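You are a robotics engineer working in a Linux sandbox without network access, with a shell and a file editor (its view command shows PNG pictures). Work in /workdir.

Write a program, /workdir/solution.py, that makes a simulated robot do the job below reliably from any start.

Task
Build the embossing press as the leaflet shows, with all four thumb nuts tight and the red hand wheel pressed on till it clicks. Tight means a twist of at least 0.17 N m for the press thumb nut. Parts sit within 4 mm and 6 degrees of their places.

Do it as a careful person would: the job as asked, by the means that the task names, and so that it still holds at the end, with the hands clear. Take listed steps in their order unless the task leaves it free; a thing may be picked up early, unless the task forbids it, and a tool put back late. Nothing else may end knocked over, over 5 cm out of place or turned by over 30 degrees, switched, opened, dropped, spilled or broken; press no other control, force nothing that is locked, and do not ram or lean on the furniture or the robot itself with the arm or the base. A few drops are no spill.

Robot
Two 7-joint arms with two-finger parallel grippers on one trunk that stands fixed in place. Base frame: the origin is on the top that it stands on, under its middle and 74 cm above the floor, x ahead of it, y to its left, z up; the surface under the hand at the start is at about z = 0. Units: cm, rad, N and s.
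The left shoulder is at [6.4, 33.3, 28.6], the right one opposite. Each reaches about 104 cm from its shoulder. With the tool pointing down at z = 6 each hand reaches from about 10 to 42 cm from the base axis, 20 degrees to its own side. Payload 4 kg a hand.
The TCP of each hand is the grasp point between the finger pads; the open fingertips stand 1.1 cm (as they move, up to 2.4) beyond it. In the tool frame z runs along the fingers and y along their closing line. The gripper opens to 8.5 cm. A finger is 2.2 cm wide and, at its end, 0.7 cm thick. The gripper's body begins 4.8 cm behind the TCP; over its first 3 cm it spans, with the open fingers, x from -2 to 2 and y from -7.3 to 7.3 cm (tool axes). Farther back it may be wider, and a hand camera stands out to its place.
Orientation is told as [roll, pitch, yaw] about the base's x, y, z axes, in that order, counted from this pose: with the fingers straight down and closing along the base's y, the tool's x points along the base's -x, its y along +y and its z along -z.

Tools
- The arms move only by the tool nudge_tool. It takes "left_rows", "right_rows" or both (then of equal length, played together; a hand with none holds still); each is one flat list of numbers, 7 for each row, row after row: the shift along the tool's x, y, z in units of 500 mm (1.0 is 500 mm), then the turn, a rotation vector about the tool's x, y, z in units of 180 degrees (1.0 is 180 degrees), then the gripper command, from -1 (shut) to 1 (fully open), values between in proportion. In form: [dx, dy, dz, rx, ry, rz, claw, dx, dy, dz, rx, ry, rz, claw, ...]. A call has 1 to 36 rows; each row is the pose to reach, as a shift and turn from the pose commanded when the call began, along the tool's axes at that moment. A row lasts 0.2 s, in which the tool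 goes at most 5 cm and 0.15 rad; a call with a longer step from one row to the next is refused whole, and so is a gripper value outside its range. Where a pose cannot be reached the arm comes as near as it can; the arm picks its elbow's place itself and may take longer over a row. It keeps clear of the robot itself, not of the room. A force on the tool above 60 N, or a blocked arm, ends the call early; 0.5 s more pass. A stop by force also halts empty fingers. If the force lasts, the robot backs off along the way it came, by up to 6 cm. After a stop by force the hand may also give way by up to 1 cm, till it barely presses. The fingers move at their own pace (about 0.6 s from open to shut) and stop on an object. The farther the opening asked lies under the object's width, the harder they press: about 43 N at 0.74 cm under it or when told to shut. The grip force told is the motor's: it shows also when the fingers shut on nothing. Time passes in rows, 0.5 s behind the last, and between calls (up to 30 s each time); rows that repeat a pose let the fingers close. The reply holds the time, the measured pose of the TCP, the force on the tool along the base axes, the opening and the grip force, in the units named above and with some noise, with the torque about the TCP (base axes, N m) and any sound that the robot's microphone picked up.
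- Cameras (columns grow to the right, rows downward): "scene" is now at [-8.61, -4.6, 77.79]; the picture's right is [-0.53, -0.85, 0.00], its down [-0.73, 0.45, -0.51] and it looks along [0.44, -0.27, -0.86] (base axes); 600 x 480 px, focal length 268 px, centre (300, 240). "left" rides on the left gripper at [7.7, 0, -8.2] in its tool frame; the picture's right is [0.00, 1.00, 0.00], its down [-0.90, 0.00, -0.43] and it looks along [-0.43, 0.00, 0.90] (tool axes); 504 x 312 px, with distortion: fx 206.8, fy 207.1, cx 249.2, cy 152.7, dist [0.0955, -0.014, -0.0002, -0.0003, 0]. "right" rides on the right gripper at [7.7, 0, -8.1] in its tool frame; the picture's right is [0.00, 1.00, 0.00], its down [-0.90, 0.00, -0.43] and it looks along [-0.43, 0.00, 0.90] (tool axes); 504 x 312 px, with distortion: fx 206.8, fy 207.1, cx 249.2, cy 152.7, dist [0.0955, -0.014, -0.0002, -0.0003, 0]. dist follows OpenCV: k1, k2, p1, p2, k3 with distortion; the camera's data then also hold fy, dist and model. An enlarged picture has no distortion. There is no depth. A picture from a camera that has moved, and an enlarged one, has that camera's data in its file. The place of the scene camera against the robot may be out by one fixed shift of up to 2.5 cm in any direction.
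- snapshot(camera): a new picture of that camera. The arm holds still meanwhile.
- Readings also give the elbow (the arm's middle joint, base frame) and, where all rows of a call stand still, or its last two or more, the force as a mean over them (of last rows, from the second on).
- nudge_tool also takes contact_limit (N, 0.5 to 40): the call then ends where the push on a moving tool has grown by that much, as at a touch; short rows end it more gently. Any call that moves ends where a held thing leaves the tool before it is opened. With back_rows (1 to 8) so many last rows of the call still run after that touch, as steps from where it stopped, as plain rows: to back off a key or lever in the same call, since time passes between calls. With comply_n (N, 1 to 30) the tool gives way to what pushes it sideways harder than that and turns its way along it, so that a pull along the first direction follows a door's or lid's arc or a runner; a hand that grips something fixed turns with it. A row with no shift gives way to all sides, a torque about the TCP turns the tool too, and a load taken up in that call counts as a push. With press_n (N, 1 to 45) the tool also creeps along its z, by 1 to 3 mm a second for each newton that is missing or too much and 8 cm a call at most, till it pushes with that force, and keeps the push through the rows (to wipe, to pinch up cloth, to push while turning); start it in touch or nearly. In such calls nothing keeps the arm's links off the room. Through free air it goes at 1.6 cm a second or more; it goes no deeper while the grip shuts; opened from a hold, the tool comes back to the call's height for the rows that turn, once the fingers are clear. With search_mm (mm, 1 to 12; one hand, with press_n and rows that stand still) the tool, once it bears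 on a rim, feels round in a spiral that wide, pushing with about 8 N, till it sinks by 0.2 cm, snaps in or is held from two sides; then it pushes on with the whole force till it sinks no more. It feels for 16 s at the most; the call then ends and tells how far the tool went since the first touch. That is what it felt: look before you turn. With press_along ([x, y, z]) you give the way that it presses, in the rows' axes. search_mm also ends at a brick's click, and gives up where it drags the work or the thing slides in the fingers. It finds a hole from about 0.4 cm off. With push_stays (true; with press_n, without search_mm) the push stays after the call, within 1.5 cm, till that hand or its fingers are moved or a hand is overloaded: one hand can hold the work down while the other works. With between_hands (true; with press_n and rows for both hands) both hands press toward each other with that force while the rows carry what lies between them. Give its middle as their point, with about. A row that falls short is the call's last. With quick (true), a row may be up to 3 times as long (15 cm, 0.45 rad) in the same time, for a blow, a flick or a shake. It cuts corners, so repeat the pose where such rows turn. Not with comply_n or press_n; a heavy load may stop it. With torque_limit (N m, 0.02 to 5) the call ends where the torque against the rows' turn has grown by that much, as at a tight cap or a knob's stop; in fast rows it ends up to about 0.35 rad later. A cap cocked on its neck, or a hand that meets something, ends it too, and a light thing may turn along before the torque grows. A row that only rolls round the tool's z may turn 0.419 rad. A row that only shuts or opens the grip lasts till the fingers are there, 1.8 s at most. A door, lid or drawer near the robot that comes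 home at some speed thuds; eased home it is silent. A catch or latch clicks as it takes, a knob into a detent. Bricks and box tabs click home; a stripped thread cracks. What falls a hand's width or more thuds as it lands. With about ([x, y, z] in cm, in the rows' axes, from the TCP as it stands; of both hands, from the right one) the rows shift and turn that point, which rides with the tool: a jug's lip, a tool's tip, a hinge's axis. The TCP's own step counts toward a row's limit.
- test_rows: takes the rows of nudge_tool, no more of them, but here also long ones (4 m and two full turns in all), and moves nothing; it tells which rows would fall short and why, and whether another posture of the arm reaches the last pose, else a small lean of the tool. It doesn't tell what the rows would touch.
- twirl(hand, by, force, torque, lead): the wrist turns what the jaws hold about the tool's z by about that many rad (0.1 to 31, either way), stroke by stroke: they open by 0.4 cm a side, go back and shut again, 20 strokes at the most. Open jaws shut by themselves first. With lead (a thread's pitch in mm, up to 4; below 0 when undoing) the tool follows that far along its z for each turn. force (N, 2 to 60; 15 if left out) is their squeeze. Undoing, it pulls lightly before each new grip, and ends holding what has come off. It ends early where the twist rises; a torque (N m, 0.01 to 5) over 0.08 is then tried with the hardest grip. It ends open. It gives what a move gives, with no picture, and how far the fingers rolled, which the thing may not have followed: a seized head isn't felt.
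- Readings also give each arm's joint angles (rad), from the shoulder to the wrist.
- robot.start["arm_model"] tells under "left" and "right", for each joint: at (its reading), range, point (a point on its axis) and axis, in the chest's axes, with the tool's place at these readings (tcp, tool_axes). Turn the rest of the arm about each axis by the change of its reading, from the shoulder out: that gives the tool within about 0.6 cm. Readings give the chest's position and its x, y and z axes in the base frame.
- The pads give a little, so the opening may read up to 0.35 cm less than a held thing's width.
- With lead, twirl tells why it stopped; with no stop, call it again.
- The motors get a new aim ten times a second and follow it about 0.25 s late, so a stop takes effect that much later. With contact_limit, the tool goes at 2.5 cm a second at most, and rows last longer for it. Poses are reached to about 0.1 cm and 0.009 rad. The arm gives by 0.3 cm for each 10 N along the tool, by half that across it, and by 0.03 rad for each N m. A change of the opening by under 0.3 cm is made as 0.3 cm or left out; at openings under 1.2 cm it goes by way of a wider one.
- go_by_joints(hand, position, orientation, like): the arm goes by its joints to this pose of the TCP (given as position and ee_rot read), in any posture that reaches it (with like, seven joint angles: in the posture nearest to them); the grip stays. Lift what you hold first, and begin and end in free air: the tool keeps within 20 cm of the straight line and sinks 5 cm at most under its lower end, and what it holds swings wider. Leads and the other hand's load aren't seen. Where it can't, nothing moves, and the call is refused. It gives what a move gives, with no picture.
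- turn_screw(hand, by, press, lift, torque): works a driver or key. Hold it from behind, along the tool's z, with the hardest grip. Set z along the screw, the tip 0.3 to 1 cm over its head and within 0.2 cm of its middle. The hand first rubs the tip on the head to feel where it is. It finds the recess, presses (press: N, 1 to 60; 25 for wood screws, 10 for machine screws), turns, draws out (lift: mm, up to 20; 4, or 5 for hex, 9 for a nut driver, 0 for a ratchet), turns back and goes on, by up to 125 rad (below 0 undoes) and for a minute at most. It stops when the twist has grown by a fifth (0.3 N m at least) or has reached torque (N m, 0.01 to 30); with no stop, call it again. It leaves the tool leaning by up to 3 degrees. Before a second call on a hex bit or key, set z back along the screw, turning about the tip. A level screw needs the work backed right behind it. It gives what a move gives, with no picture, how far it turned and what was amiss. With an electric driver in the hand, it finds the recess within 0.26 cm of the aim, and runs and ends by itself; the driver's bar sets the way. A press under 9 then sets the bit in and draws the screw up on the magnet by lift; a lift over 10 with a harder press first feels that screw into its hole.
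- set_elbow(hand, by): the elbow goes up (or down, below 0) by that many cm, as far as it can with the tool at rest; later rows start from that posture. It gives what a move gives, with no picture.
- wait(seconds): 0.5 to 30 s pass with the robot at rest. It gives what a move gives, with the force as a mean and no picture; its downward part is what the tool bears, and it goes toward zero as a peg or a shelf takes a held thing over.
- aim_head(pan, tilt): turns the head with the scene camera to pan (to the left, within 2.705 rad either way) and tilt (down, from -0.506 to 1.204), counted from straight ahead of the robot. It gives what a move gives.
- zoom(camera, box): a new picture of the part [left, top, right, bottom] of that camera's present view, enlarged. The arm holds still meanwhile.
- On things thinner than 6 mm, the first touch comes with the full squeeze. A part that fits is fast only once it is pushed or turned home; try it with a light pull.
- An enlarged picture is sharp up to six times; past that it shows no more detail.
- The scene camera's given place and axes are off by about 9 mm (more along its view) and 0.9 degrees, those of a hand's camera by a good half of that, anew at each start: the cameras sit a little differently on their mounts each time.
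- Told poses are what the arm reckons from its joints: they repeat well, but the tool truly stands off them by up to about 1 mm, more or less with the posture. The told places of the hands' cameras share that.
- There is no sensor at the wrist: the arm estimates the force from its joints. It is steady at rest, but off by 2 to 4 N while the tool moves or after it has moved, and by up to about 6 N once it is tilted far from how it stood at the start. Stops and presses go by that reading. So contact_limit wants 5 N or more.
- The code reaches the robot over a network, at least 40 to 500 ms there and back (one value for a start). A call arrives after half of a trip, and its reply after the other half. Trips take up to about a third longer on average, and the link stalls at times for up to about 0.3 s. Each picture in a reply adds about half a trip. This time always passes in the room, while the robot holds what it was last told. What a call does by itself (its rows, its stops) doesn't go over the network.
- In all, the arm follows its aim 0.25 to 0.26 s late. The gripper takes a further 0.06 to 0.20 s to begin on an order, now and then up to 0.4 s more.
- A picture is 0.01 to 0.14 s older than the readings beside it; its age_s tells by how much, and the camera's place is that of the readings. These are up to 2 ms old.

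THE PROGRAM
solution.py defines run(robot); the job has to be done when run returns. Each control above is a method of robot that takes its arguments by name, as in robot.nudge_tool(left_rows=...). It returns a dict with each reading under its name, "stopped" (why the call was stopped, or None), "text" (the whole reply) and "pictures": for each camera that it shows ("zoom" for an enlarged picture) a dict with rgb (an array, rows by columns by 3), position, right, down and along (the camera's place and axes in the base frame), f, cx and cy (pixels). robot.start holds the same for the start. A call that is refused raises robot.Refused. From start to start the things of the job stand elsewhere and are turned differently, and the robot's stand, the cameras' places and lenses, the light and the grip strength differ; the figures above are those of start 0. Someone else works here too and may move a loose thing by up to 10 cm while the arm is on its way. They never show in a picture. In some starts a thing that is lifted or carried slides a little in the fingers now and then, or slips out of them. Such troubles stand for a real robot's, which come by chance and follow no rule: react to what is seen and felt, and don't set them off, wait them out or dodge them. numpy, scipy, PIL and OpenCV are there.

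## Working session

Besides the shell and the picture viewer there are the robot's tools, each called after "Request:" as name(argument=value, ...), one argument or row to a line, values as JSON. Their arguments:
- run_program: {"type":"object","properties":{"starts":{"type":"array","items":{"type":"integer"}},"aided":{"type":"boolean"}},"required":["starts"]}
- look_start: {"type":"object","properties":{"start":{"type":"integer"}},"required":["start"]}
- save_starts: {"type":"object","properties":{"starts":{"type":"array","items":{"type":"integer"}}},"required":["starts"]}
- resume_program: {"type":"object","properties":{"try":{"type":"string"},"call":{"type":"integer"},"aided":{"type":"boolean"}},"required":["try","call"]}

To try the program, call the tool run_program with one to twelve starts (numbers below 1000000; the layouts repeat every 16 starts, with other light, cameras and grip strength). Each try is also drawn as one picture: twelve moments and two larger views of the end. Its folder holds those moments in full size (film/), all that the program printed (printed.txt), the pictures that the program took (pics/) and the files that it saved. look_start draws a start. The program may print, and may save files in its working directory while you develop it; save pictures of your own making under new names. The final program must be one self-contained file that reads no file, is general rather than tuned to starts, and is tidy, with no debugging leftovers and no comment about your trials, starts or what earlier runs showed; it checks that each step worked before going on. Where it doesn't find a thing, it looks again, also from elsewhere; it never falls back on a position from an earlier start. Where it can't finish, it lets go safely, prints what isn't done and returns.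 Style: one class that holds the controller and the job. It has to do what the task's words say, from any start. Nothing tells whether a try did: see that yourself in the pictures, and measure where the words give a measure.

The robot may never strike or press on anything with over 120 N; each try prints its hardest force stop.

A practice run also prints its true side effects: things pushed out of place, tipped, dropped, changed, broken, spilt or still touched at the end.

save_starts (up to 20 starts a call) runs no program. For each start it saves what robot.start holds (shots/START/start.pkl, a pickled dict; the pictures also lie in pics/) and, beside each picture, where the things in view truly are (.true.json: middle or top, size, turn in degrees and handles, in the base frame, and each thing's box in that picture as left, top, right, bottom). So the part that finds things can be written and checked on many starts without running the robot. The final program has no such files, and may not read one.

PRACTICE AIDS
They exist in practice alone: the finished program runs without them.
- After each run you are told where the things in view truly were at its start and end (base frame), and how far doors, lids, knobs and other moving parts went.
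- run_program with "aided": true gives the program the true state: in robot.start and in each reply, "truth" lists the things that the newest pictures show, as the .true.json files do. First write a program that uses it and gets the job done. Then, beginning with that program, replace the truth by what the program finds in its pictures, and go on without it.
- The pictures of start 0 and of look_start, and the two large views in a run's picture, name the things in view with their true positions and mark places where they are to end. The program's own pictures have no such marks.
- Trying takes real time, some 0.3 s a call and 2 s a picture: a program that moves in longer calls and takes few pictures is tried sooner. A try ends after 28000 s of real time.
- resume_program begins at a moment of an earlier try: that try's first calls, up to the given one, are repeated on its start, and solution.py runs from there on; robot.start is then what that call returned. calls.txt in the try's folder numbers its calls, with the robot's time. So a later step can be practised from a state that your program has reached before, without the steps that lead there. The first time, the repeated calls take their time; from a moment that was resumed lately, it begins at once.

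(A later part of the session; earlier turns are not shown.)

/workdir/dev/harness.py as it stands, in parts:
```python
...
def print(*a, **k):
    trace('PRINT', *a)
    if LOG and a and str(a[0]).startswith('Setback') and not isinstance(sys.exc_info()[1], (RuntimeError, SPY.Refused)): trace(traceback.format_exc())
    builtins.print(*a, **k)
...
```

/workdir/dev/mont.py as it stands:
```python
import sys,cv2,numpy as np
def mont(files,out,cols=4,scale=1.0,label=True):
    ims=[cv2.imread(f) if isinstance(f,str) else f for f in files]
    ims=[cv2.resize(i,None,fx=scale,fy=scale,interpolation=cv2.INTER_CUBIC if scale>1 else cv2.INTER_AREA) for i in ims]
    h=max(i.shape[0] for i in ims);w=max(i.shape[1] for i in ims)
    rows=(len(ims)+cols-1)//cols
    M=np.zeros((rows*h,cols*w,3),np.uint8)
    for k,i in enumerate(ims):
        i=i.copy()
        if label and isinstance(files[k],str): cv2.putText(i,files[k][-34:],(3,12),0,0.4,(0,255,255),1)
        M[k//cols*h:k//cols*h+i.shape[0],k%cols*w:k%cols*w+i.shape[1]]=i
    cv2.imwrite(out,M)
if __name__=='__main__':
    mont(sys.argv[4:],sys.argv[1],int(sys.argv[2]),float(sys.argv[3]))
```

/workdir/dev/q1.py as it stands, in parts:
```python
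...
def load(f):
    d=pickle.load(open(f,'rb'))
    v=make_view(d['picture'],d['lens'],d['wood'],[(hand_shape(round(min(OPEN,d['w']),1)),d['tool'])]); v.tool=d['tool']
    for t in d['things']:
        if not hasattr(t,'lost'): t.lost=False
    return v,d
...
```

```bash
cd /workdir && python3 dev/mont.py /tmp/m1.jpg 3 0.66 runs/023_start72/fit_0335.jpg runs/023_start72/fit_0348.jpg runs/023_start72/fit_0418.jpg runs/023_start73/fit_0318.jpg runs/023_start74/fit_0117.jpg runs/023_start74/fit_0174.jpg runs/023_start74/fit_0218.jpg runs/023_start74/fit_0280.jpg runs/023_start75/fit_0343.jpg; awk '/FORCED DROP drive/,0' runs/023_start73/log.txt | grep -v "track " | cut -c1-170 | head -14;  awk '/FORCED DROP/,0' runs/023_start74/log.txt | grep -v "track " | cut -c1-170 | sed -n 29,50p
```

```text
 271  602.7 FORCED DROP drive roller [ 36.07 -51.44 12.96 175.73  0.11]
 272  604.6 # nudge_tool | heard: thud
 273  606.0 PRINT Setback: the drive roller slipped out of the fingers.
 274  607.6 === 8 fit the drive roller cpu 46
 274  607.6 find drive roller [ 36.03 -48.29  15.11 -163.69  0.13]
 280  619.0   examine drive roller [ 36.03 -48.29  15.11 -163.69  0.13] -> [ 36.01 -48.87  15.3 -169.42  2.48] trust 0.27
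 289  641.0   examine drive roller [ 35.62 -48.45  1.9 -15.2  0. ] -> [ 35.62 -48.43  1.45 168.68  0. ] trust 0.91
 289  641.0 found drive roller [ 35.62 -48.43  1.5 168.68  0. ]
 293  652.8   recheck drive roller trust [1.16 0.34 1.05 0.42] score 1.16 [ 0.04 0.04 -0. ]
 294  655.2 # nudge_tool | stops so far: 1, the hardest at 68 N / row 3: the force on the tool passed its limit at 68 N (the readings are from after the stop)
 294  655.2 PRINT Setback: row 3: the force on the tool passed its limit at 68 N (the readings are from after the stop).
 295  657.2 # nudge_tool | stops so far: 1, the hardest at 68 N
 295  657.2 === 8 fit the drive roller cpu 55
 296  659.0 # go_by_joints | stops so far: 1, the hardest at 68 N
 218  463.3 found frame [ 33.58 -72.71  3.24 176.62 89.96]
 218  463.3 turn over frame [ 33.58 -72.71  3.24 176.62 89.96]
 225  485.1   recheck frame trust [1.] score 1.00 [-0.03 -0.04 0. ]
 230  493.6 PRINT Setback: the fingers met something on the way to the frame.
 231  495.7 === 4 fit the frame cpu 82
 231  495.7 find frame [ 33.63 -72.78  3.24 176.72 89.96]
 237  508.5   examine frame [ 33.63 -72.78  3.24 176.72 89.96] -> [ 33.59 -72.68  3.25 176.52 89.96] trust 1.13
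 237  508.5 found frame [ 33.59 -72.68  3.24 176.52 89.96]
 237  508.5 turn over frame [ 33.59 -72.68  3.24 176.52 89.96]
 243  530.3   recheck frame trust [1.1] score 1.10 [-0.01 -0.02 0. ]
 246  536.8 PRINT Setback: the fingers met something on the way to the frame.
 247  538.9 === 4 fit the frame cpu 93
 247  538.9 find frame [ 33.61 -72.73  3.24 176.54 89.96]
 253  546.9   examine frame [ 33.61 -72.73  3.24 176.54 89.96] -> [ 33.55 -72.69  3.31 176.49 89.96] trust 1.09
 253  546.9 found frame [ 33.55 -72.69  3.24 176.49 89.96]
 253  546.9 turn over frame [ 33.55 -72.69  3.24 176.49 89.96]
 258  570.6 # nudge_tool | stops so far: 1, the hardest at 60 N / row 5: the force on the tool passed its limit at 60 N (the readings are from after the stop)
 258  570.6 PRINT Setback: row 5: the force on the tool passed its limit at 60 N (the readings are from after the stop).
 259  572.4 # nudge_tool | stops so far: 1, the hardest at 60 N
 259  572.4 === 4 fit the frame cpu 104
 259  572.4 turn over frame [ 33.55 -72.69  3.24 176.49 89.96]
 260  577.0 # go_by_joints | stops so far: 1, the hardest at 60 N
```

View /tmp/m1.jpg

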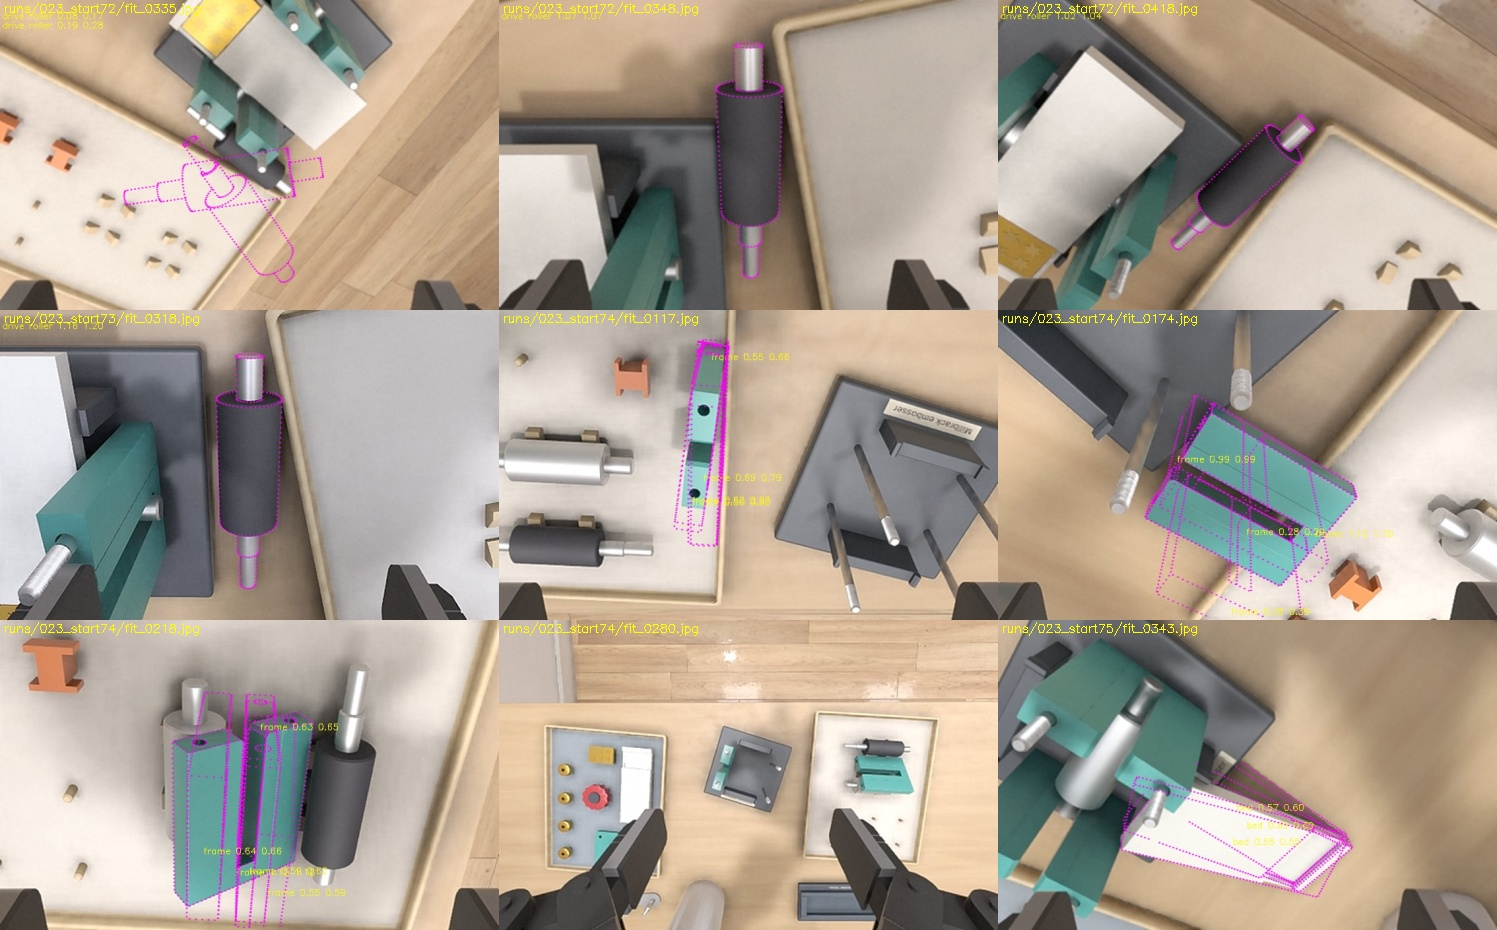

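```bash
cd /workdir && python3 - <<'E'
import glob,json,numpy as np,collections
np.set_printoptions(precision=2,suppress=True,linewidth=200)
res=collections.defaultdict(list); sizes=collections.defaultdict(set)
for s in range(16):
    th={}
    for f in glob.glob(f'shots/{s}/pics/*true.json'):
        for t in json.load(open(f))['things']: th[(t['name'],tuple(t['centre']))]=t
    for tr in [t for t in th.values() if 'tray' in t['name']]:
        sizes[tr['name']].add(tuple(tr['size'])); a=np.radians(tr['yaw']); R=np.array([[np.cos(a),np.sin(a)],[-np.sin(a),np.cos(a)]])
        for t in th.values():
            p=R@(np.array(t['centre'][:2])-tr['centre'][:2])
            if t is not tr and np.abs(p).max()<13 and 'base' not in t['name']: res[tr['name'],t['name'],tuple(np.round(p/2.6).astype(int))].append(p)
print(dict(sizes))
for k,v in sorted(res.items()): print(k[:2],len(v),np.mean(v,0),np.std(v,0))
E
python3 dev/mont.py /tmp/m1.jpg 2 1.0 runs/023_start74/fit_0280.jpg runs/023_start72/fit_0252.jpg runs/023_start72/fit_0274.jpg $(ls runs/023_start75/fit_00[234]*.jpg | sed -n 4p); grep -E "survey|find|found" runs/023_start75/log.txt | head -14 | cut -c1-220
```

```text
{'press roller tray': {(24.0, 30.0, 1.8)}, 'press bed tray': {(24.0, 30.0, 1.6)}}
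('press bed tray', 'brass star die') 6 [ 0.5  -9.99] [0.09 0.01]
('press bed tray', 'press thumb nut') 6 [ 7.8  -6.39] [0.08 0.07]
('press bed tray', 'press thumb nut') 6 [ 7.82 -0.58] [0.04 0.08]
('press bed tray', 'press thumb nut') 6 [7.78 5.21] [0.03 0.06]
('press bed tray', 'press thumb nut') 6 [ 7.8  11.02] [0.06 0.07]
('press bed tray', 'red hand wheel') 6 [ 1.2  -1.48] [0.05 0.04]
('press bed tray', 'teal top plate') 6 [-3.49  9.53] [0.07 0.01]
('press bed tray', 'white press bed') 6 [-6.79 -4.48] [0.05 0.04]
('press roller tray', 'black drive roller') 8 [ 0.08 -8.5 ] [0.07 0.02]
('press roller tray', 'orange pressure block') 8 [5.53 5.49] [0.07 0.05]
('press roller tray', 'orange pressure block') 6 [ 5.51 11.02] [0.07 0.04]
('press roller tray', 'steel roller') 8 [ 0.01 -1.  ] [0.05 0.01]
('press roller tray', 'teal side frame') 8 [-7.47  8.51] [0.06 0.06]
('press roller tray', 'teal side frame') 7 [-1.96  8.5 ] [0.07 0.03]
   0    0.0 === 0 find the base cpu 1
   7   11.8 survey base=1.02
  25   53.9 === 1 find the parts cpu 6
  49  115.7 survey base=1.02 wheel=1.74 top p=1.13 frame=1.07 steel=1.03 frame=1.01 nut=1.24 bed=0.92 nut=1.21 nut=1.16 nut=1.13 drive=0.82 block=0.99 die=0.85
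  49  115.7 find drive roller [ 9.96 -59.28  2.4 -91.7  0. ]
  97  243.2 found drive roller [ 38.28 -67.31  2.1  87.92  0. ]
  97  243.2 find block [ 14.93 -36.29 20.   0.   0. ]
 108  265.2 REFUSED go_by_joints it found no way there; nothing moved
 110  272.5 === 1 find the parts cpu 38
 131  321.7 survey base=1.02 wheel=1.74 top p=1.13 frame=1.05 steel=1.02 frame=1.02 bed=0.98 nut=1.23 nut=1.19 nut=1.11 nut=1.11 drive=0.75 die=0.71 block=1.00 block=0.95
 131  321.7 find drive roller [ 9.91 -68.6  2.4  92.65  0. ]
 150  356.0 found drive roller [ 38.25 -67.29  2.4  87.9  0. ]
 150  356.0 find die [ 36.46 -10.64  1.4  90.44  0. ]
 167  397.7 found die [ 36.37 -10.57  1.4  91.52  0. ]
```

View /tmp/m1.jpg

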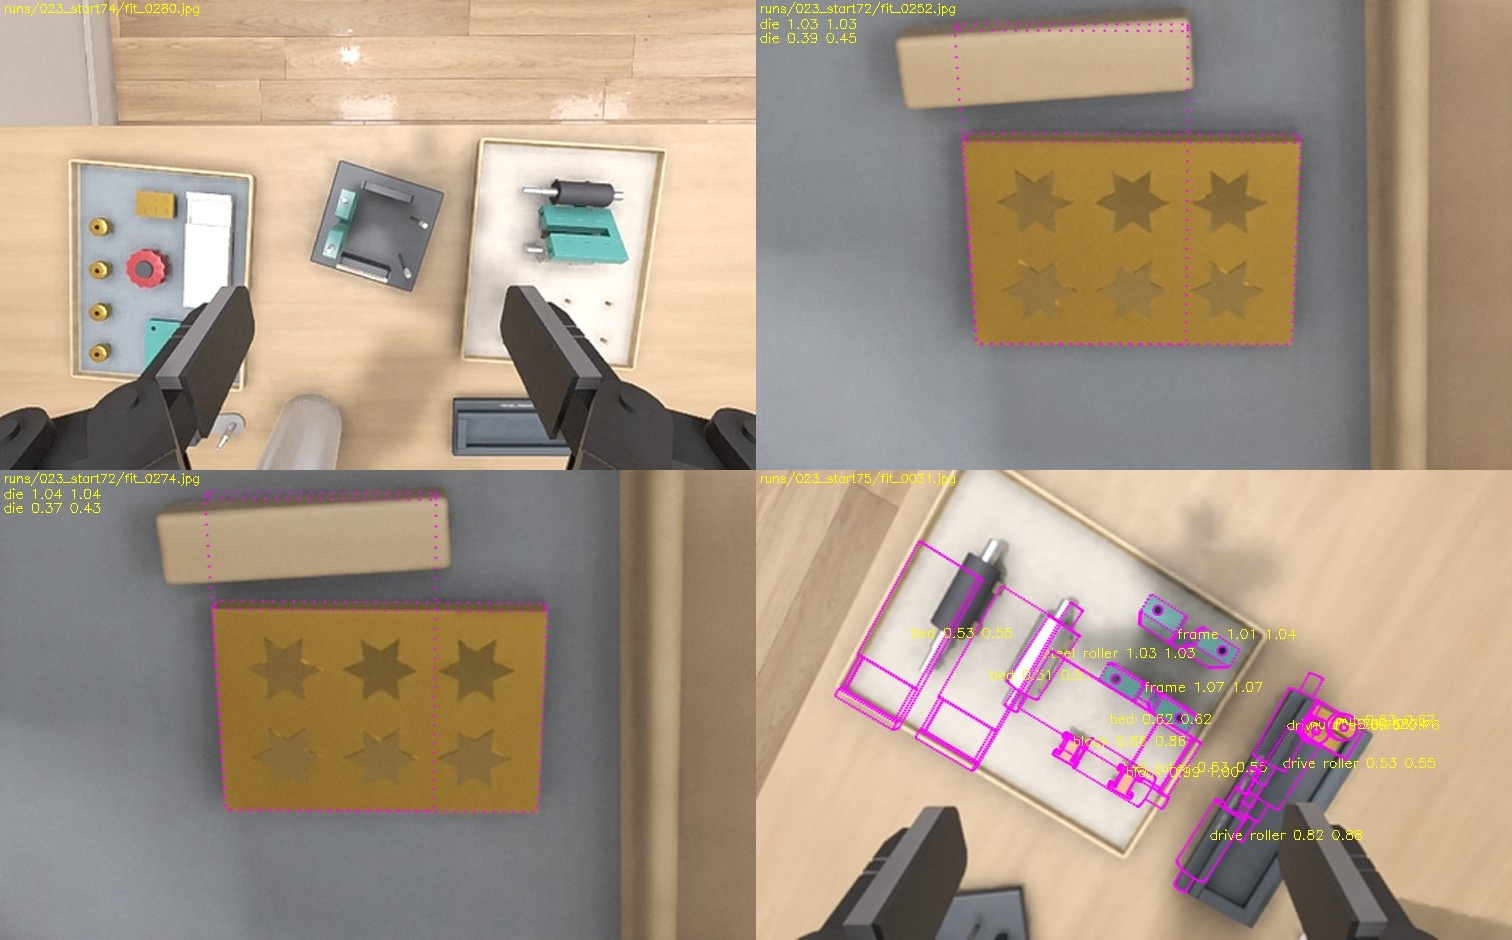

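```bash
cd /workdir && ls && wc -l src/*.py && cat mk.sh && cat src/a_geom.py src/b_parts.py
```

```text
dev
mk.sh
pics
runs
shots
solution.py
src
src_v1
src_v2
src_v3
start0
  196 src/a_geom.py
  134 src/b_parts.py
   98 src/c_kin.py
  297 src/d_vision.py
  125 src/e_steps.py
  788 src/f_job.py
 1638 total
#!/bin/bash
# usage: mk.sh ['CONFIG python'] [experiment file]
cd /workdir
cat src/a_geom.py src/b_parts.py src/c_kin.py src/d_vision.py src/e_steps.py src/f_job.py dev/harness.py > solution.py
echo "CONFIG.update($1)" >> solution.py
[ -n "$2" ] && cat $2 >> solution.py
python3 -c "import solution"
import functools
import itertools
from types import SimpleNamespace as Record

import cv2
import numpy as np
from scipy.optimize import least_squares
from scipy.spatial import ConvexHull, KDTree
from scipy.spatial.transform import Rotation

X, Y, Z = np.eye(3)


# ---------------------------------------------------------------- poses (4 x 4 matrices, cm)

def unit(v):
    return v / np.maximum(np.linalg.norm(v, axis=-1, keepdims=True), 1e-12)


def wrap(angle):
    return (angle + np.pi) % (2 * np.pi) - np.pi


def pose(place=(0, 0, 0), axes=np.eye(3)):
    T = np.eye(4)
    T[:3, :3], T[:3, 3] = axes, place
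    return T


def shift(x=0.0, y=0.0, z=0.0):
    return pose((x, y, z))


def turn(axis, angle):
    return pose(axes=cv2.Rodrigues(np.asarray(axis, float) * angle)[0])


def step(vector):
    """The pose for a shift and a rotation vector."""
    return pose(vector[:3], cv2.Rodrigues(np.array(vector[3:6], float))[0])


def vector_of(T):
    return np.r_[T[:3, 3], Rotation.from_matrix(T[:3, :3]).as_rotvec()]


def inv(T):
    return pose(-T[:3, :3].T @ T[:3, 3], T[:3, :3].T)


def apply(T, points):
    return np.asarray(points, float) @ T[:3, :3].T + T[:3, 3]


def flat(x, y, z, yaw):
    return shift(x, y, z) @ turn(Z, yaw)


def yaw_of(T):
    return np.arctan2(T[1, 0], T[0, 0])


def on_table(T, height=0.0):
    """The pose made level at z = 0; the point at that height on its z axis stays over its place."""
    return flat(*apply(T, height * Z)[:2], 0, yaw_of(T))


def angle_between(a, b):
    return np.arccos(np.clip(unit(a) @ unit(b), -1, 1))


def between(a, b, pace, turn_pace=0.13):
    """Even steps from pose a to pose b."""
    v = vector_of(inv(a) @ b)
    n = int(np.ceil(max(np.linalg.norm(v[:3]) / pace, np.linalg.norm(v[3:]) / turn_pace, 1)))
    return [a @ step(v * (k + 1) / n) for k in range(n)]


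def along(corners, pace, turn_pace=0.13):
    """Even steps through a list of poses."""
    return [T for a, b in itertools.pairwise(corners) for T in between(a, b, pace, turn_pace)]


def apart(a, b):
    """The level distance between two places."""
    return np.linalg.norm(np.asarray(a)[..., :2] - np.asarray(b)[..., :2], axis=-1)


DOWN = turn(Y, np.pi)


# ---------------------------------------------------------------- shapes: unions of convex solids

def box(x, y, z):
    """Corners of a box; each side is a range, or a half width about zero."""
    sides = [s if np.ndim(s) else (-s, s) for s in (x, y, z)]
    return np.array(list(itertools.product(*sides)), float)


def ring(radius, z, x=0.0, y=0.0, n=24):
    a = np.arange(n) * 2 * np.pi / n
    return np.c_[x + radius * np.cos(a), y + radius * np.sin(a), np.full(n, z)]


def drum(radius, z0, z1, x=0.0, y=0.0, top=None, n=24):
    return np.r_[ring(radius, z0, x, y, n), ring(top or radius, z1, x, y, n)]


def axle(radius, x0, x1):
    return drum(radius, x0, x1)[:, [2, 0, 1]]


def slab(x, y, z0, z1, corner):
    """A plate with rounded corners."""
    return np.vstack([drum(corner, z0, z1, sx * (x - corner), sy * (y - corner), n=16)
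                      for sx in (-1, 1) for sy in (-1, 1)])


def padded(points, margin):
    return (points[:, None] + margin * np.r_[np.eye(3), -np.eye(3)]).reshape(-1, 3)


def edge_samples(a, b, spacing):
    n = max(1, int(round(np.linalg.norm(b - a) / spacing)))
    return a + np.outer((np.arange(n) + 0.5) / n, b - a), np.tile((b - a) / n, (n, 1))


def depth_in(solids, points):
    """How deep points lie in the union of the solids (below zero: outside)."""
    return np.max([-(points @ s.planes[:, :3].T + s.planes[:, 3]).max(axis=-1) for s in solids], axis=0)


def make_shape(bodies, marks=(), spacing=0.25):
    """Convex bodies and outlines drawn on level faces -> solids, and points along all edges."""
    solids, rows = [], []
    for corners in bodies:
        hull = ConvexHull(corners)
        corners_used = corners[hull.vertices]
        middle = corners_used.mean(axis=0)
        solids.append(Record(corners=corners_used, planes=np.unique(hull.equations.round(6), axis=0), middle=middle,
                             radius=np.linalg.norm(corners_used - middle, axis=1).max(),
                             low=hull.min_bound, high=hull.max_bound))
        for i, neighbours in enumerate(hull.neighbors):
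            for k, j in enumerate(neighbours):
                n1, n2 = hull.equations[i, :3], hull.equations[j, :3]
                if i < j and n1 @ n2 < 0.99999:
                    p, t = edge_samples(*corners[np.delete(hull.simplices[i], k)], spacing)
                    rows.append(np.c_[p, t, np.tile(np.r_[n1, n2, n1 @ n2 > 0.85], (len(p), 1))])
    rows = np.vstack(rows)
    p, t, n1 = rows[:, :3], unit(rows[:, 3:6]), rows[:, 6:9]
    around = (np.arange(12) + 0.5) * np.pi / 6
    probes = p + 0.01 * (np.cos(around)[:, None, None] * n1 + np.sin(around)[:, None, None] * np.cross(t, n1))
    filled = (depth_in(solids, probes) > 0).sum(axis=0)
    rows = rows[(filled < 11) & ((filled != 6) | (rows[:, 12] > 0))]
    for outline in marks:
        for a, b in zip(outline, np.roll(outline, 1, axis=0)):
            p, t = edge_samples(a, b, spacing)
            rows = np.r_[rows, np.c_[p, t, np.tile(np.r_[Z, Z, 0], (len(p), 1))]]
    return Record(solids=solids, points=rows[:, :3], along=rows[:, 3:6], n1=rows[:, 6:9], n2=rows[:, 9:12],
                  smooth=rows[:, 12] > 0, corners=np.vstack([s.corners for s in solids]))


def moved_solid(s, T):
    corners, normals = apply(T, s.corners), s.planes[:, :3] @ T[:3, :3].T
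    return Record(corners=corners, planes=np.c_[normals, s.planes[:, 3] - normals @ T[:3, 3]], radius=s.radius,
                  middle=apply(T, s.middle), low=corners.min(axis=0), high=corners.max(axis=0))


def outside_of(points, places):
    """How far places lie outside the level outline of the points."""
    planes = ConvexHull(points[:, :2]).equations
    return np.maximum((places[:, :2] @ planes[:, :2].T + planes[:, 2]).max(axis=1), 0)


def joined(pieces):
    """One shape from several, each given with its pose."""
    places = {key: np.vstack([apply(T, getattr(s, key)) for s, T in pieces]) for key in ("points", "corners")}
    ways = {key: np.vstack([getattr(s, key) @ T[:3, :3].T for s, T in pieces]) for key in ("along", "n1", "n2")}
    return Record(solids=[moved_solid(solid, T) for s, T in pieces for solid in s.solids],
                  smooth=np.concatenate([s.smooth for s, T in pieces]), **places, **ways)


def hidden(shape, T, eye, points):
    """Which points the shape at pose T hides from the eye."""
    eye, points = apply(inv(T), eye), apply(inv(T), points)
    length = np.linalg.norm(points - eye, axis=1)
    rays = (points - eye) / length[:, None]
    out = np.zeros(len(points), bool)
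    for s in shape.solids:
        near = np.flatnonzero(~out & (np.linalg.norm(np.cross(rays, s.middle - eye), axis=1) < s.radius))
        slope = rays[near] @ s.planes[:, :3].T
        t = -(s.planes[:, :3] @ eye + s.planes[:, 3] + 0.012) / np.where(np.abs(slope) < 1e-9, 1e-9, slope)
        enter = np.where(slope < -1e-9, t, 0).max(axis=1)
        leave = np.where(slope >= -1e-9, t, np.inf).min(axis=1)
        out[near] = (enter > 0) & (enter < np.minimum(leave, length[near]))
    return out


# ---------------------------------------------------------------- the kit
# The press frame has its origin under the middle of the base, the label toward -y and the wheel toward +x.

SIDES = (-1, 1)
RODS = [(sx * 4.1, sy * 2.6) for sy in SIDES for sx in SIDES]
ROD_TOP = 12.6
PRESS_HEIGHT = 13.2
LABEL = np.array([[-3.53, -5.6, 1.4], [3.53, -5.6, 1.4], [3.53, -6.74, 1.4], [-3.53, -6.74, 1.4]])


def span(side, near, far):
    return sorted((side * near, side * far))


def base_shape():
    ear = [(3.29, 4.75), (2.85, 4.75), (2.85, 5.05), (3.05, 5.25), (3.29, 5.25)]
    bodies = [box(7.17, 6.97, (0, 1.3))] + [box(3.29, span(s, 4.34, 5.28), (1.4, 4.75)) for s in SIDES]
    for x, y in RODS:
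        bodies += [drum(0.275, 1.4, 10.6, x, y, n=12), drum(0.3, 10.6, 12.25, x, y, n=12),
                   drum(0.3, 12.25, ROD_TOP, x, y, top=0.2, n=12),
                   np.array([[np.sign(x) * u, np.sign(y) * v, z] for u, z in ear for v in (4.34, 5.28)])]
    return make_shape(bodies, [LABEL])


def frame_shape():
    post = [(0.625, 0), (3.58, 0), (3.58, 8.78), (0.82, 8.78), (0.625, 8.6)]
    posts = [np.array([[x, s * y, z] for x in (-0.685, 0.685) for y, z in post]) for s in SIDES]
    return make_shape(posts + [box(0.685, 0.625, (0, 1.3))], [ring(0.325, 8.78, 0, s * 2.6, 12) for s in SIDES])


def roller_shape(*extra):
    return make_shape([axle(1.5, -3.23, 3.23), axle(0.6, -5.12, -3.23), axle(0.6, 3.23, 5.12), *extra])


def bed_shape():
    ends = [[(7.5, 0.6), (7.5, 1), (-3.3, 1), (-3.42, 0.88), (-3.42, 0.6)],
            [(-7.5, 0.6), (-7.5, 1), (-6.8, 1), (-6.68, 0.88), (-6.68, 0.6)]]
    return make_shape([box(2.8, 7.5, (0, 0.6))] + [box(span(s, 2.45, 2.8), (-6.68, -3.42), (0.6, 0.72)) for s in SIDES]
                      + [np.array([[x, y, z] for x in (-2.8, 2.8) for y, z in end]) for end in ends])


def block_shape():
    cheeks = [box(span(s, 0.74, 1.0), 1.09, (1.04, 2.2)) for s in SIDES]
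    return make_shape([box(0.74, 0.58, (0.1, 2.2)), box(0.65, 0.5, (0, 0.1)), *cheeks], spacing=0.12)


def nut_shape():
    return make_shape([drum(1.125, 0.47, 1.4, top=1.145, n=32), drum(0.7, 0, 0.47)], [ring(0.308, 1.4)], spacing=0.12)


def kind(shape, colour, core, rest=0.6, repeats=2, roll=None, sure=0.85, lies=()):
    """core: points inside the coloured part; rest: height of the origin in the tray;
    repeats: how often it looks the same in one turn about z (0: round); roll: an axis it is round about;
    sure: the score of a clear sighting; lies: the turns (axis, degrees) by which it can have fallen over."""
    turns = [np.eye(4)] + [turn(axis, np.radians(degrees)) for axis, degrees in lies]
    return Record(shape=shape, colour=colour, core=np.array(core, float), rest=rest, repeats=repeats, roll=roll,
                  sure=sure, lies=[shift(z=-apply(T, shape.corners)[:, 2].min()) @ T for T in turns])


def grid(x, y, z):
    return list(itertools.product(x, y, z))


KINDS = {
    "base": kind(base_shape(), "dark", grid((-6.2, 6.2), (-6, -3, 0, 3, 6), [1.3]) + grid((-2, 2), (-2, 2), [1.3]),
                 rest=0.0, repeats=1),
    "frame": kind(frame_shape(), "teal", grid([0], (-3.2, -1.4, 1.4, 3.2), (1, 4, 7)),
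                  lies=[(Y, 90), (X, 90), (X, 180)]),
    "steel roller": kind(roller_shape(), "light", grid((-2.5, 0, 2.5), (-0.5, 0.5), [0]), rest=2.4, roll=0, sure=0.75),
    "bed": kind(bed_shape(), "light", grid((-2, 0, 2), (-6, -2, 2, 6), [0.5]), rest=1.4, repeats=1,
                lies=[(Y, 180), (X, 90), (X, -90)]),
    "die": kind(make_shape([box(2.4, 1.6, (0, 0.4))], spacing=0.15), "brass",
                grid((-2, -0.7, 0.7, 2), (-1.3, 0, 1.3), [0.3]), rest=1.4, sure=0.95, lies=[(X, 90), (Y, 90)]),
    "drive roller": kind(roller_shape(axle(0.45, 5.12, 7.32)), "black", grid((-2.5, 0, 2.5), (-0.8, 0, 0.8), [0]),
                         rest=2.4, repeats=1, roll=0, sure=0.72),
    "block": kind(block_shape(), "orange", grid((-0.5, 0.5), (-0.3, 0.3), (0.8, 1.9)),
                  lies=[(X, 90), (Y, 90), (X, 180), (X, 66), (Y, 74)]),
    "top plate": kind(make_shape([slab(5.2, 3.7, 0, 0.8, 0.6), box(0.48, 2.32, (0.8, 2.95))],
                                 [ring(0.33, 0.8, x, y, 12) for x, y in RODS]),
                      "teal", grid((-4.4, -2.6, 2.6, 4.4), (-1.6, 0, 1.6), [0.7]) + grid((-2, 2), (-3.2, 3.2), [0.7]),
                      lies=[(Y, 155.5), (X, 122.7), (X, 90), (Y, 90)]),
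    "nut": kind(nut_shape(), "brass", ring(0.75, 1.2, n=8), repeats=0, roll=2, sure=0.75,
                lies=[(X, 90), (X, 180), (X, 41)]),
    "wheel": kind(make_shape([drum(2.5, 0.7, 1.8, n=42), drum(1.14, 1.8, 2.2, n=32), drum(0.9, 0, 0.7)], spacing=0.2),
                  "red", ring(1.9, 1.6, n=12), repeats=0, roll=2, sure=0.55,
                  lies=[(X, 23.6), (X, 90), (X, 163.6), (X, 180)]),
}
STAR = ring(0.56, 0.44, n=12) * np.tile([[1, 1, 1], [0.55, 0.55, 1]], (6, 1))
STARS = make_shape([box(2.4, 1.6, (0, 0.4))], [STAR + p for p in grid((-1.37, 0, 1.37), (-0.68, 0.68), [0])], 0.1)


# ---------------------------------------------------------------- the hand, in its tool frame

OPEN = 8.5


def tip_length(width):
    """How far the fingertips stand beyond the TCP; they swing forward as they shut."""
    return np.sqrt(5.71 ** 2 - (width / 2 - 0.49) ** 2) - 3.25


@functools.cache
def hand_shape(width):
    y, tip = width / 2, tip_length(width)
    elbow = -8.6 + 0.3 * (OPEN - width)
    bodies = [np.r_[box(1.5, 2.1, (-5.0, -4.8)), box(1.5, 4.1, (-10, -7.5))], drum(3.8, -17, -10, n=12),
              drum(4.7, -34, -17, n=12), box((-5.6, -3), 2.0, (-12, -8.2)), box((6.3, 9.8), 1.4, (-11.6, -8.3)),
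              box((3.5, 7), 0.6, (-12.6, -10.2)), box((3, 8.3), 4.6, (-17.2, -13.4))]
    for s in SIDES:
        bodies += [box(1.1, span(s, y, y + 0.7), (tip - 3.75, tip)),
                   box(1.1, span(s, y + 0.7, y + 1.35), (tip - 3.75, tip - 0.6)),
                   np.r_[box(1.5, span(s, y + 0.1, y + 1.5), (tip - 5, tip - 3.75)),
                         box(1.5, span(s, y + 2, y + 3.2), (tip - 5.4, tip - 4.5))],
                   np.r_[box(1.8, span(s, y + 0.15, y + 1.35), (tip - 5.4, tip - 5.2)),
                         box(1.95, span(s, 0.6, 1.95), (-8.2, -7.4))],
                   np.r_[box(1.4, span(s, y + 2, y + 3.2), (tip - 5.4, tip - 5.2)),
                         box(1.5, span(s, 5.6, 7.0), (elbow - 0.6, elbow + 0.4))]]
    return make_shape(bodies, spacing=0.5)


def clearance(a, A, b, B):
    """Roughly the least gap between shape a at pose A and shape b at pose B."""
    least = 5.0
    for one, other, T in ((a, b, inv(B) @ A), (b, a, inv(A) @ B)):
        points = apply(T, np.r_[one.points, one.corners])
        for s in other.solids:
            near = points[((points > s.low - least) & (points < s.high + least)).all(axis=1)]
            if len(near):
                least = min(least, max(0.0, -depth_in([s], near).max()))
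            if least == 0:
                return least
    return least
```

```bash
cd /workdir && cat src/c_kin.py src/e_steps.py
```

```text
# ---------------------------------------------------------------- arm kinematics

def arm_from(model, chest):
    """The joint screws of one arm in the base frame."""
    axes = unit(np.array(model["axis"], float) @ chest[:3, :3].T)
    tool_axes = Rotation.from_matrix(np.array(model["tool_axes"], float).T).as_matrix()
    points = apply(chest, model["point"])
    return Record(at=np.array(model["at"]), limits=np.array(model["range"]), axes=axes, points=points,
                  cross=np.array([np.cross(np.eye(3), a) for a in axes]), tool=chest @ pose(model["tcp"], tool_axes),
                  foot=points[0])


def forward(arm, q):
    """Tool poses, joint points and joint axes for rows of joint angles."""
    T = np.tile(np.eye(4), (len(q), 1, 1))
    points, axes = np.empty((2, len(q), 7, 3))
    for j, K in enumerate(arm.cross):
        points[:, j] = T[:, :3, :3] @ arm.points[j] + T[:, :3, 3]
        axes[:, j] = T[:, :3, :3] @ arm.axes[j]
        a = (q[:, j] - arm.at[j])[:, None, None]
        joint = np.tile(np.eye(4), (len(q), 1, 1))
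        joint[:, :3, :3] += np.sin(a) * K + (1 - np.cos(a)) * (K @ K)
        joint[:, :3, 3] = arm.points[j] - joint[:, :3, :3] @ arm.points[j]
        T = T @ joint
    return T @ arm.tool, points, axes


def solve_joints(arm, goals, q, rounds):
    """Brings rows of joint angles to their goals with the third joint kept; also tells which arrived."""
    q = q.copy()
    for _ in range(rounds):
        T, points, axes = forward(arm, q)
        error = np.c_[(goals[:, :3, 3] - T[:, :3, 3]) / 30,
                      Rotation.from_matrix(goals[:, :3, :3] @ T[:, :3, :3].transpose(0, 2, 1)).as_rotvec()]
        size = np.linalg.norm(error, axis=1)
        if size.max() < 1e-3:
            break
        J = np.concatenate([np.cross(axes, T[:, None, :3, 3] - points) / 30, axes], axis=2)
        J[:, 2] = 0
        damping = (1e-4 + 0.05 * size ** 2)[:, None, None] * np.eye(6)
        q += (J @ np.linalg.solve(J.transpose(0, 2, 1) @ J + damping, error[..., None]))[..., 0].clip(-0.5, 0.5)
    return wrap(q), size < 3e-3


def postures(arm, paths):
    """For each path of tool poses: the cost of the best elbow-up posture along it, and its first joint angles."""
    paths = np.asarray(paths)
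    swivels = np.array([0.0, -0.35, 0.35, -0.8, 0.8])
    goals = np.repeat(paths, len(swivels), axis=0)
    q = np.zeros((len(goals), 7)) + [0, 0.4, 0, 1.6, 0, 1.15, 0]
    q[:, 2] = np.tile(swivels, len(paths))
    wrist = goals[:, 0, :3, 3] - 31 * goals[:, 0, :3, 2] - arm.foot
    T, points, axes = forward(arm, q)
    now = points[:, 5] - arm.foot
    q[:, 0] = wrap(np.arctan2(wrist[:, 1], wrist[:, 0]) - np.arctan2(now[:, 1], now[:, 0])) * np.sign(arm.axes[0, 2])
    T, points, axes = forward(arm, q)
    q[:, 6] = np.arctan2((np.cross(T[:, :3, 0], goals[:, 0, :3, 0]) * axes[:, 6]).sum(axis=1),
                         (T[:, :3, 0] * goals[:, 0, :3, 0]).sum(axis=1))
    cost = 0.3 * np.abs(q[:, 2])
    worst = np.full(len(q), np.inf)
    for k in range(paths.shape[1]):
        before = q
        q, arrived = solve_joints(arm, goals[:, k], q, 14)
        if k == 0:
            first = q
        else:
            arrived &= np.abs(q - before).max(axis=1) < 2.0
        room = np.minimum(q - arm.limits[:, 0], arm.limits[:, 1] - q)
        room[:, 3] = np.minimum(2.5 * (arm.limits[3, 1] - q[:, 3]), 0.7 * (q[:, 3] - 0.2))
        room[:, 5] = np.minimum(2 * room[:, 5], q[:, 5] + 0.4)
        worst = np.minimum(worst, np.where(arrived, room.min(axis=1), -1))
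    cost = np.where(worst > 0.1, cost + 3 * np.maximum(0.7 - worst, 0) ** 2 / 0.36, np.inf).reshape(len(paths), -1)
    best = cost.argmin(axis=1)
    return cost.min(axis=1), first.reshape(len(paths), -1, 7)[np.arange(len(paths)), best]


def leeway(arm, q, poses):
    """How far the joints keep from their limits while the tool goes through close-lying poses."""
    q, least = np.array([q]), np.inf
    for T in poses:
        reached, arrived = solve_joints(arm, T[None], q, 8)
        q = q + wrap(reached - q)
        room = np.minimum(q - arm.limits[:, 0], arm.limits[:, 1] - q)[0, [1, 3, 5, 6]].min()
        least = min(least, room if arrived[0] else -1)
    return least


def routes(start, goal, n=25):
    """Straight ways between two tool poses: turning either way round, directly or by way of pointing straight down."""
    shares = np.linspace(0, 1, n)
    yaws = [np.arctan2(-T[0, 1], T[1, 1]) for T in (start, goal)]
    leans = [vector_of(inv(turn(Z, yaw) @ DOWN) @ T)[3:] for yaw, T in zip(yaws, (start, goal))]
    swing = wrap(yaws[1] - yaws[0])
    for part, angle in itertools.product((1.0, 0.3), (swing, swing - 2 * np.pi * np.sign(swing))):
        yield np.array([pose(start[:3, 3] + s * (goal - start)[:3, 3]) @ turn(Z, yaws[0] + s * angle) @ DOWN
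                        @ turn(leans[0] * ramp(s, part, 0) + leans[1] * ramp(s, 1 - part, 1), 1) for s in shares])


# ---------------------------------------------------------------- how each part is held and where it goes

QUARTER = np.pi / 2
ALL_ROUND = np.arange(12) * np.pi / 6


def grip(width, level, tips, yaws, places=((0, 0),), tilts=(0.0,), play=1.2):
    """Tool poses in the part's frame. The pads close across width at the height level, the fingertips reach down
    to tips, and the jaws come with play to spare."""
    poses = []
    for place, yaw, tilt in itertools.product(places, yaws, tilts):
        axes = (turn(Z, yaw) @ turn(Y, tilt) @ DOWN)[:3, :3]
        bite = (level - tips - 1.1 * abs(np.sin(tilt))) / np.cos(tilt)
        poses.append(pose((*place, level) + axes[:, 2] * (bite - tip_length(width)), axes))
    return Record(width=width, opening=min(OPEN, width + play), poses=poses)


ALONG_X, ALONG_Y, LEANS = (-QUARTER, QUARTER), (0, np.pi), (0, -0.2, 0.2, -0.4, 0.4)
GRIPS = {
    "wall ends": grip(6.6, 3.5, 2.0, ALONG_X, [(0, -4.9), (0, 4.9)], (*LEANS, -0.6, 0.6), play=2),
    "wall faces": grip(0.94, 3.2, 1.7, ALONG_Y, [(0, -4.81), (0, 4.81)], (0, -0.12, 0.12), play=1.6),
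    "frame": grip(7.2, 7.7, 6.6, ALONG_Y, tilts=LEANS),
    "steel roller": grip(3.0, 0, -0.9, ALONG_Y, tilts=LEANS[:3]),
    "bed": grip(5.6, 0.5, 0.1, ALONG_X, [(0, 6.9)], LEANS[:3], play=0.9),
    "die": grip(4.8, 0.25, 0.1, ALONG_X, [(0, -0.35), (0, 0.35)], LEANS[:3], play=0.9),
    "drive roller": grip(3.0, 0, -0.9, ALONG_Y, tilts=LEANS[:3]),
    "block": grip(2.1, 1.7, 1.15, ALONG_X, tilts=LEANS[:3]),
    "top plate": grip(0.98, 2.1, 1.05, ALONG_X, tilts=(*LEANS, -0.6, 0.6), play=1.6),
    "nut": grip(2.35, 0.9, 0.35, ALL_ROUND),
    "wheel": grip(5.2, 1.25, 0.12, ALL_ROUND, tilts=(np.pi / 4,)),
}


def turning_grips(name, T, angle):
    """Grips on a fallen part at T for turning it toward upright by that angle, and its pose after that turn."""
    corners, middle = KINDS[name].shape.corners, centre_of(name, T)
    axis = unit(np.cross(T[:3, 2], Z)) if T[2, 2] > -0.97 else T[:3, 1 if name == "top plate" else 0]
    turned = pose(middle) @ turn(axis, angle) @ pose(-middle) @ T
    depths = [min(middle[2] - apply(P, corners)[:, 2].min() - 0.12, 1.2) for P in (T, turned)]
    across = (apply(T, corners) - middle) @ axis
    width, poses = np.ptp(across), []
    for tilt, side in itertools.product(angle / 2 + np.array([0, 0.05, 0.1]), SIDES):
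        fingers = turn(axis, -tilt)[:3, :3] @ -Z
        axes = np.c_[np.cross(side * axis, fingers), side * axis, fingers]
        downs = np.array([-Z, turn(axis, -angle)[:3, :3] @ -Z])
        tip = np.linalg.lstsq(downs, depths - 1.1 * np.abs(downs @ axes[:, 0]), rcond=0.05)[0]
        place = middle + axis * (across.max() - width / 2) + tip - fingers * tip_length(min(width, OPEN))
        poses.append(inv(T) @ pose(place, axes))
    grips = Record(width=width, opening=min(OPEN, width + 1.2), poses=poses if width < OPEN - 0.6 else [])
    return grips, shift(*-middle[:2], -apply(turned, corners)[:, 2].min()) @ turned


def seat(name, T, entry=0.0, home=0.25):
    """A part's place in the press. It goes in along its own -z, first meets the press entry cm before the end,
    and is in once it is within home."""
    return Record(name=name, pose=T, entry=entry, home=home)


POCKET = shift(0, -5.05, 0.6)
SEATS = [*(seat("frame", shift(s * 4.1, 0, 1.4), 11.2) for s in SIDES),
         seat("steel roller", shift(z=3.3), 7.5),
         seat("bed", shift(z=4.8), 0.5),
         seat("die", shift(z=4.8) @ POCKET, 0.4),
         seat("drive roller", shift(z=7.3), 3.5),
         *(seat("block", shift(s * 4.1, 0, 7.85), 2.35) for s in SIDES),
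         seat("top plate", shift(z=10.2), 2.4, home=0.12),
         *(seat("nut", shift(*RODS[k], 10.95), 1.65, home=1.0) for k in (0, 3, 1, 2)),
         seat("wheel", shift(5.7, 0, 7.3) @ turn(Y, QUARTER), 1.75, home=0.45)]
FIRM = ("base", "frame", "top plate")
NEEDED = {name: max(1, sum(s.name == name for s in SEATS)) for name in KINDS}


def new_thing(name, T, score):
    """A part on the table. lost: it has to be looked for; seat: where it is built in; origin: where it was taken."""
    return Record(name=name, pose=T, score=score, lost=False, seat=None, origin=T, in_hand=None)


def twins(name, T):
    """The poses in which a part looks the same as at T."""
    repeats = KINDS[name].repeats or 12
    return [T @ turn(Z, 2 * np.pi * k / repeats) for k in range(repeats)]


def misfit(name, T, place):
    """How a part at T stands off a place: sideways, along the place's z, and by what angle."""
    roll, D = KINDS[name].roll, inv(place) @ T
    angles = [np.linalg.norm(vector_of(P)[3:]) if roll is None else angle_between(P[:3, roll], np.eye(3)[roll])
              for P in twins(name, D)]
    return np.hypot(*D[:2, 3]), D[2, 3], min(angles)


def centre_of(name, T):
    return apply(T, KINDS[name].core.mean(axis=0))


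def middle_of(thing):
    return centre_of(thing.name, thing.pose)


def corners_of(thing):
    return apply(thing.pose, KINDS[thing.name].shape.corners)


@functools.cache
def outline_of(name):
    return make_shape([padded(KINDS[name].shape.corners, 0.2)], spacing=5)


def covers(a, b):
    """Whether the middle of thing b lies within the outline of thing a."""
    corners, p = KINDS[a.name].shape.corners, apply(inv(a.pose), middle_of(b))
    return np.all((p > corners.min(axis=0) - (1, 1, 9)) & (p < corners.max(axis=0) + (1, 1, 9)))


def settled(name, T):
    """A fitted pose, set exactly on the table, the tray's floor or the part's holder where it lies that close."""
    part = KINDS[name]
    if part.roll == 0:
        T = pose(T[:3, 3], np.c_[T[:3, 0], unit(np.cross(Z, T[:3, 0])), unit(Z - T[2, 0] * T[:3, 0])])
    levels = np.array([0.0, 0.6, part.rest - part.lies[0][2, 3]])
    gaps = levels - apply(T, part.shape.corners)[:, 2].min()
    gap = gaps[np.abs(gaps).argmin()]
    return shift(z=gap * (abs(gap) < 0.3)) @ T
```

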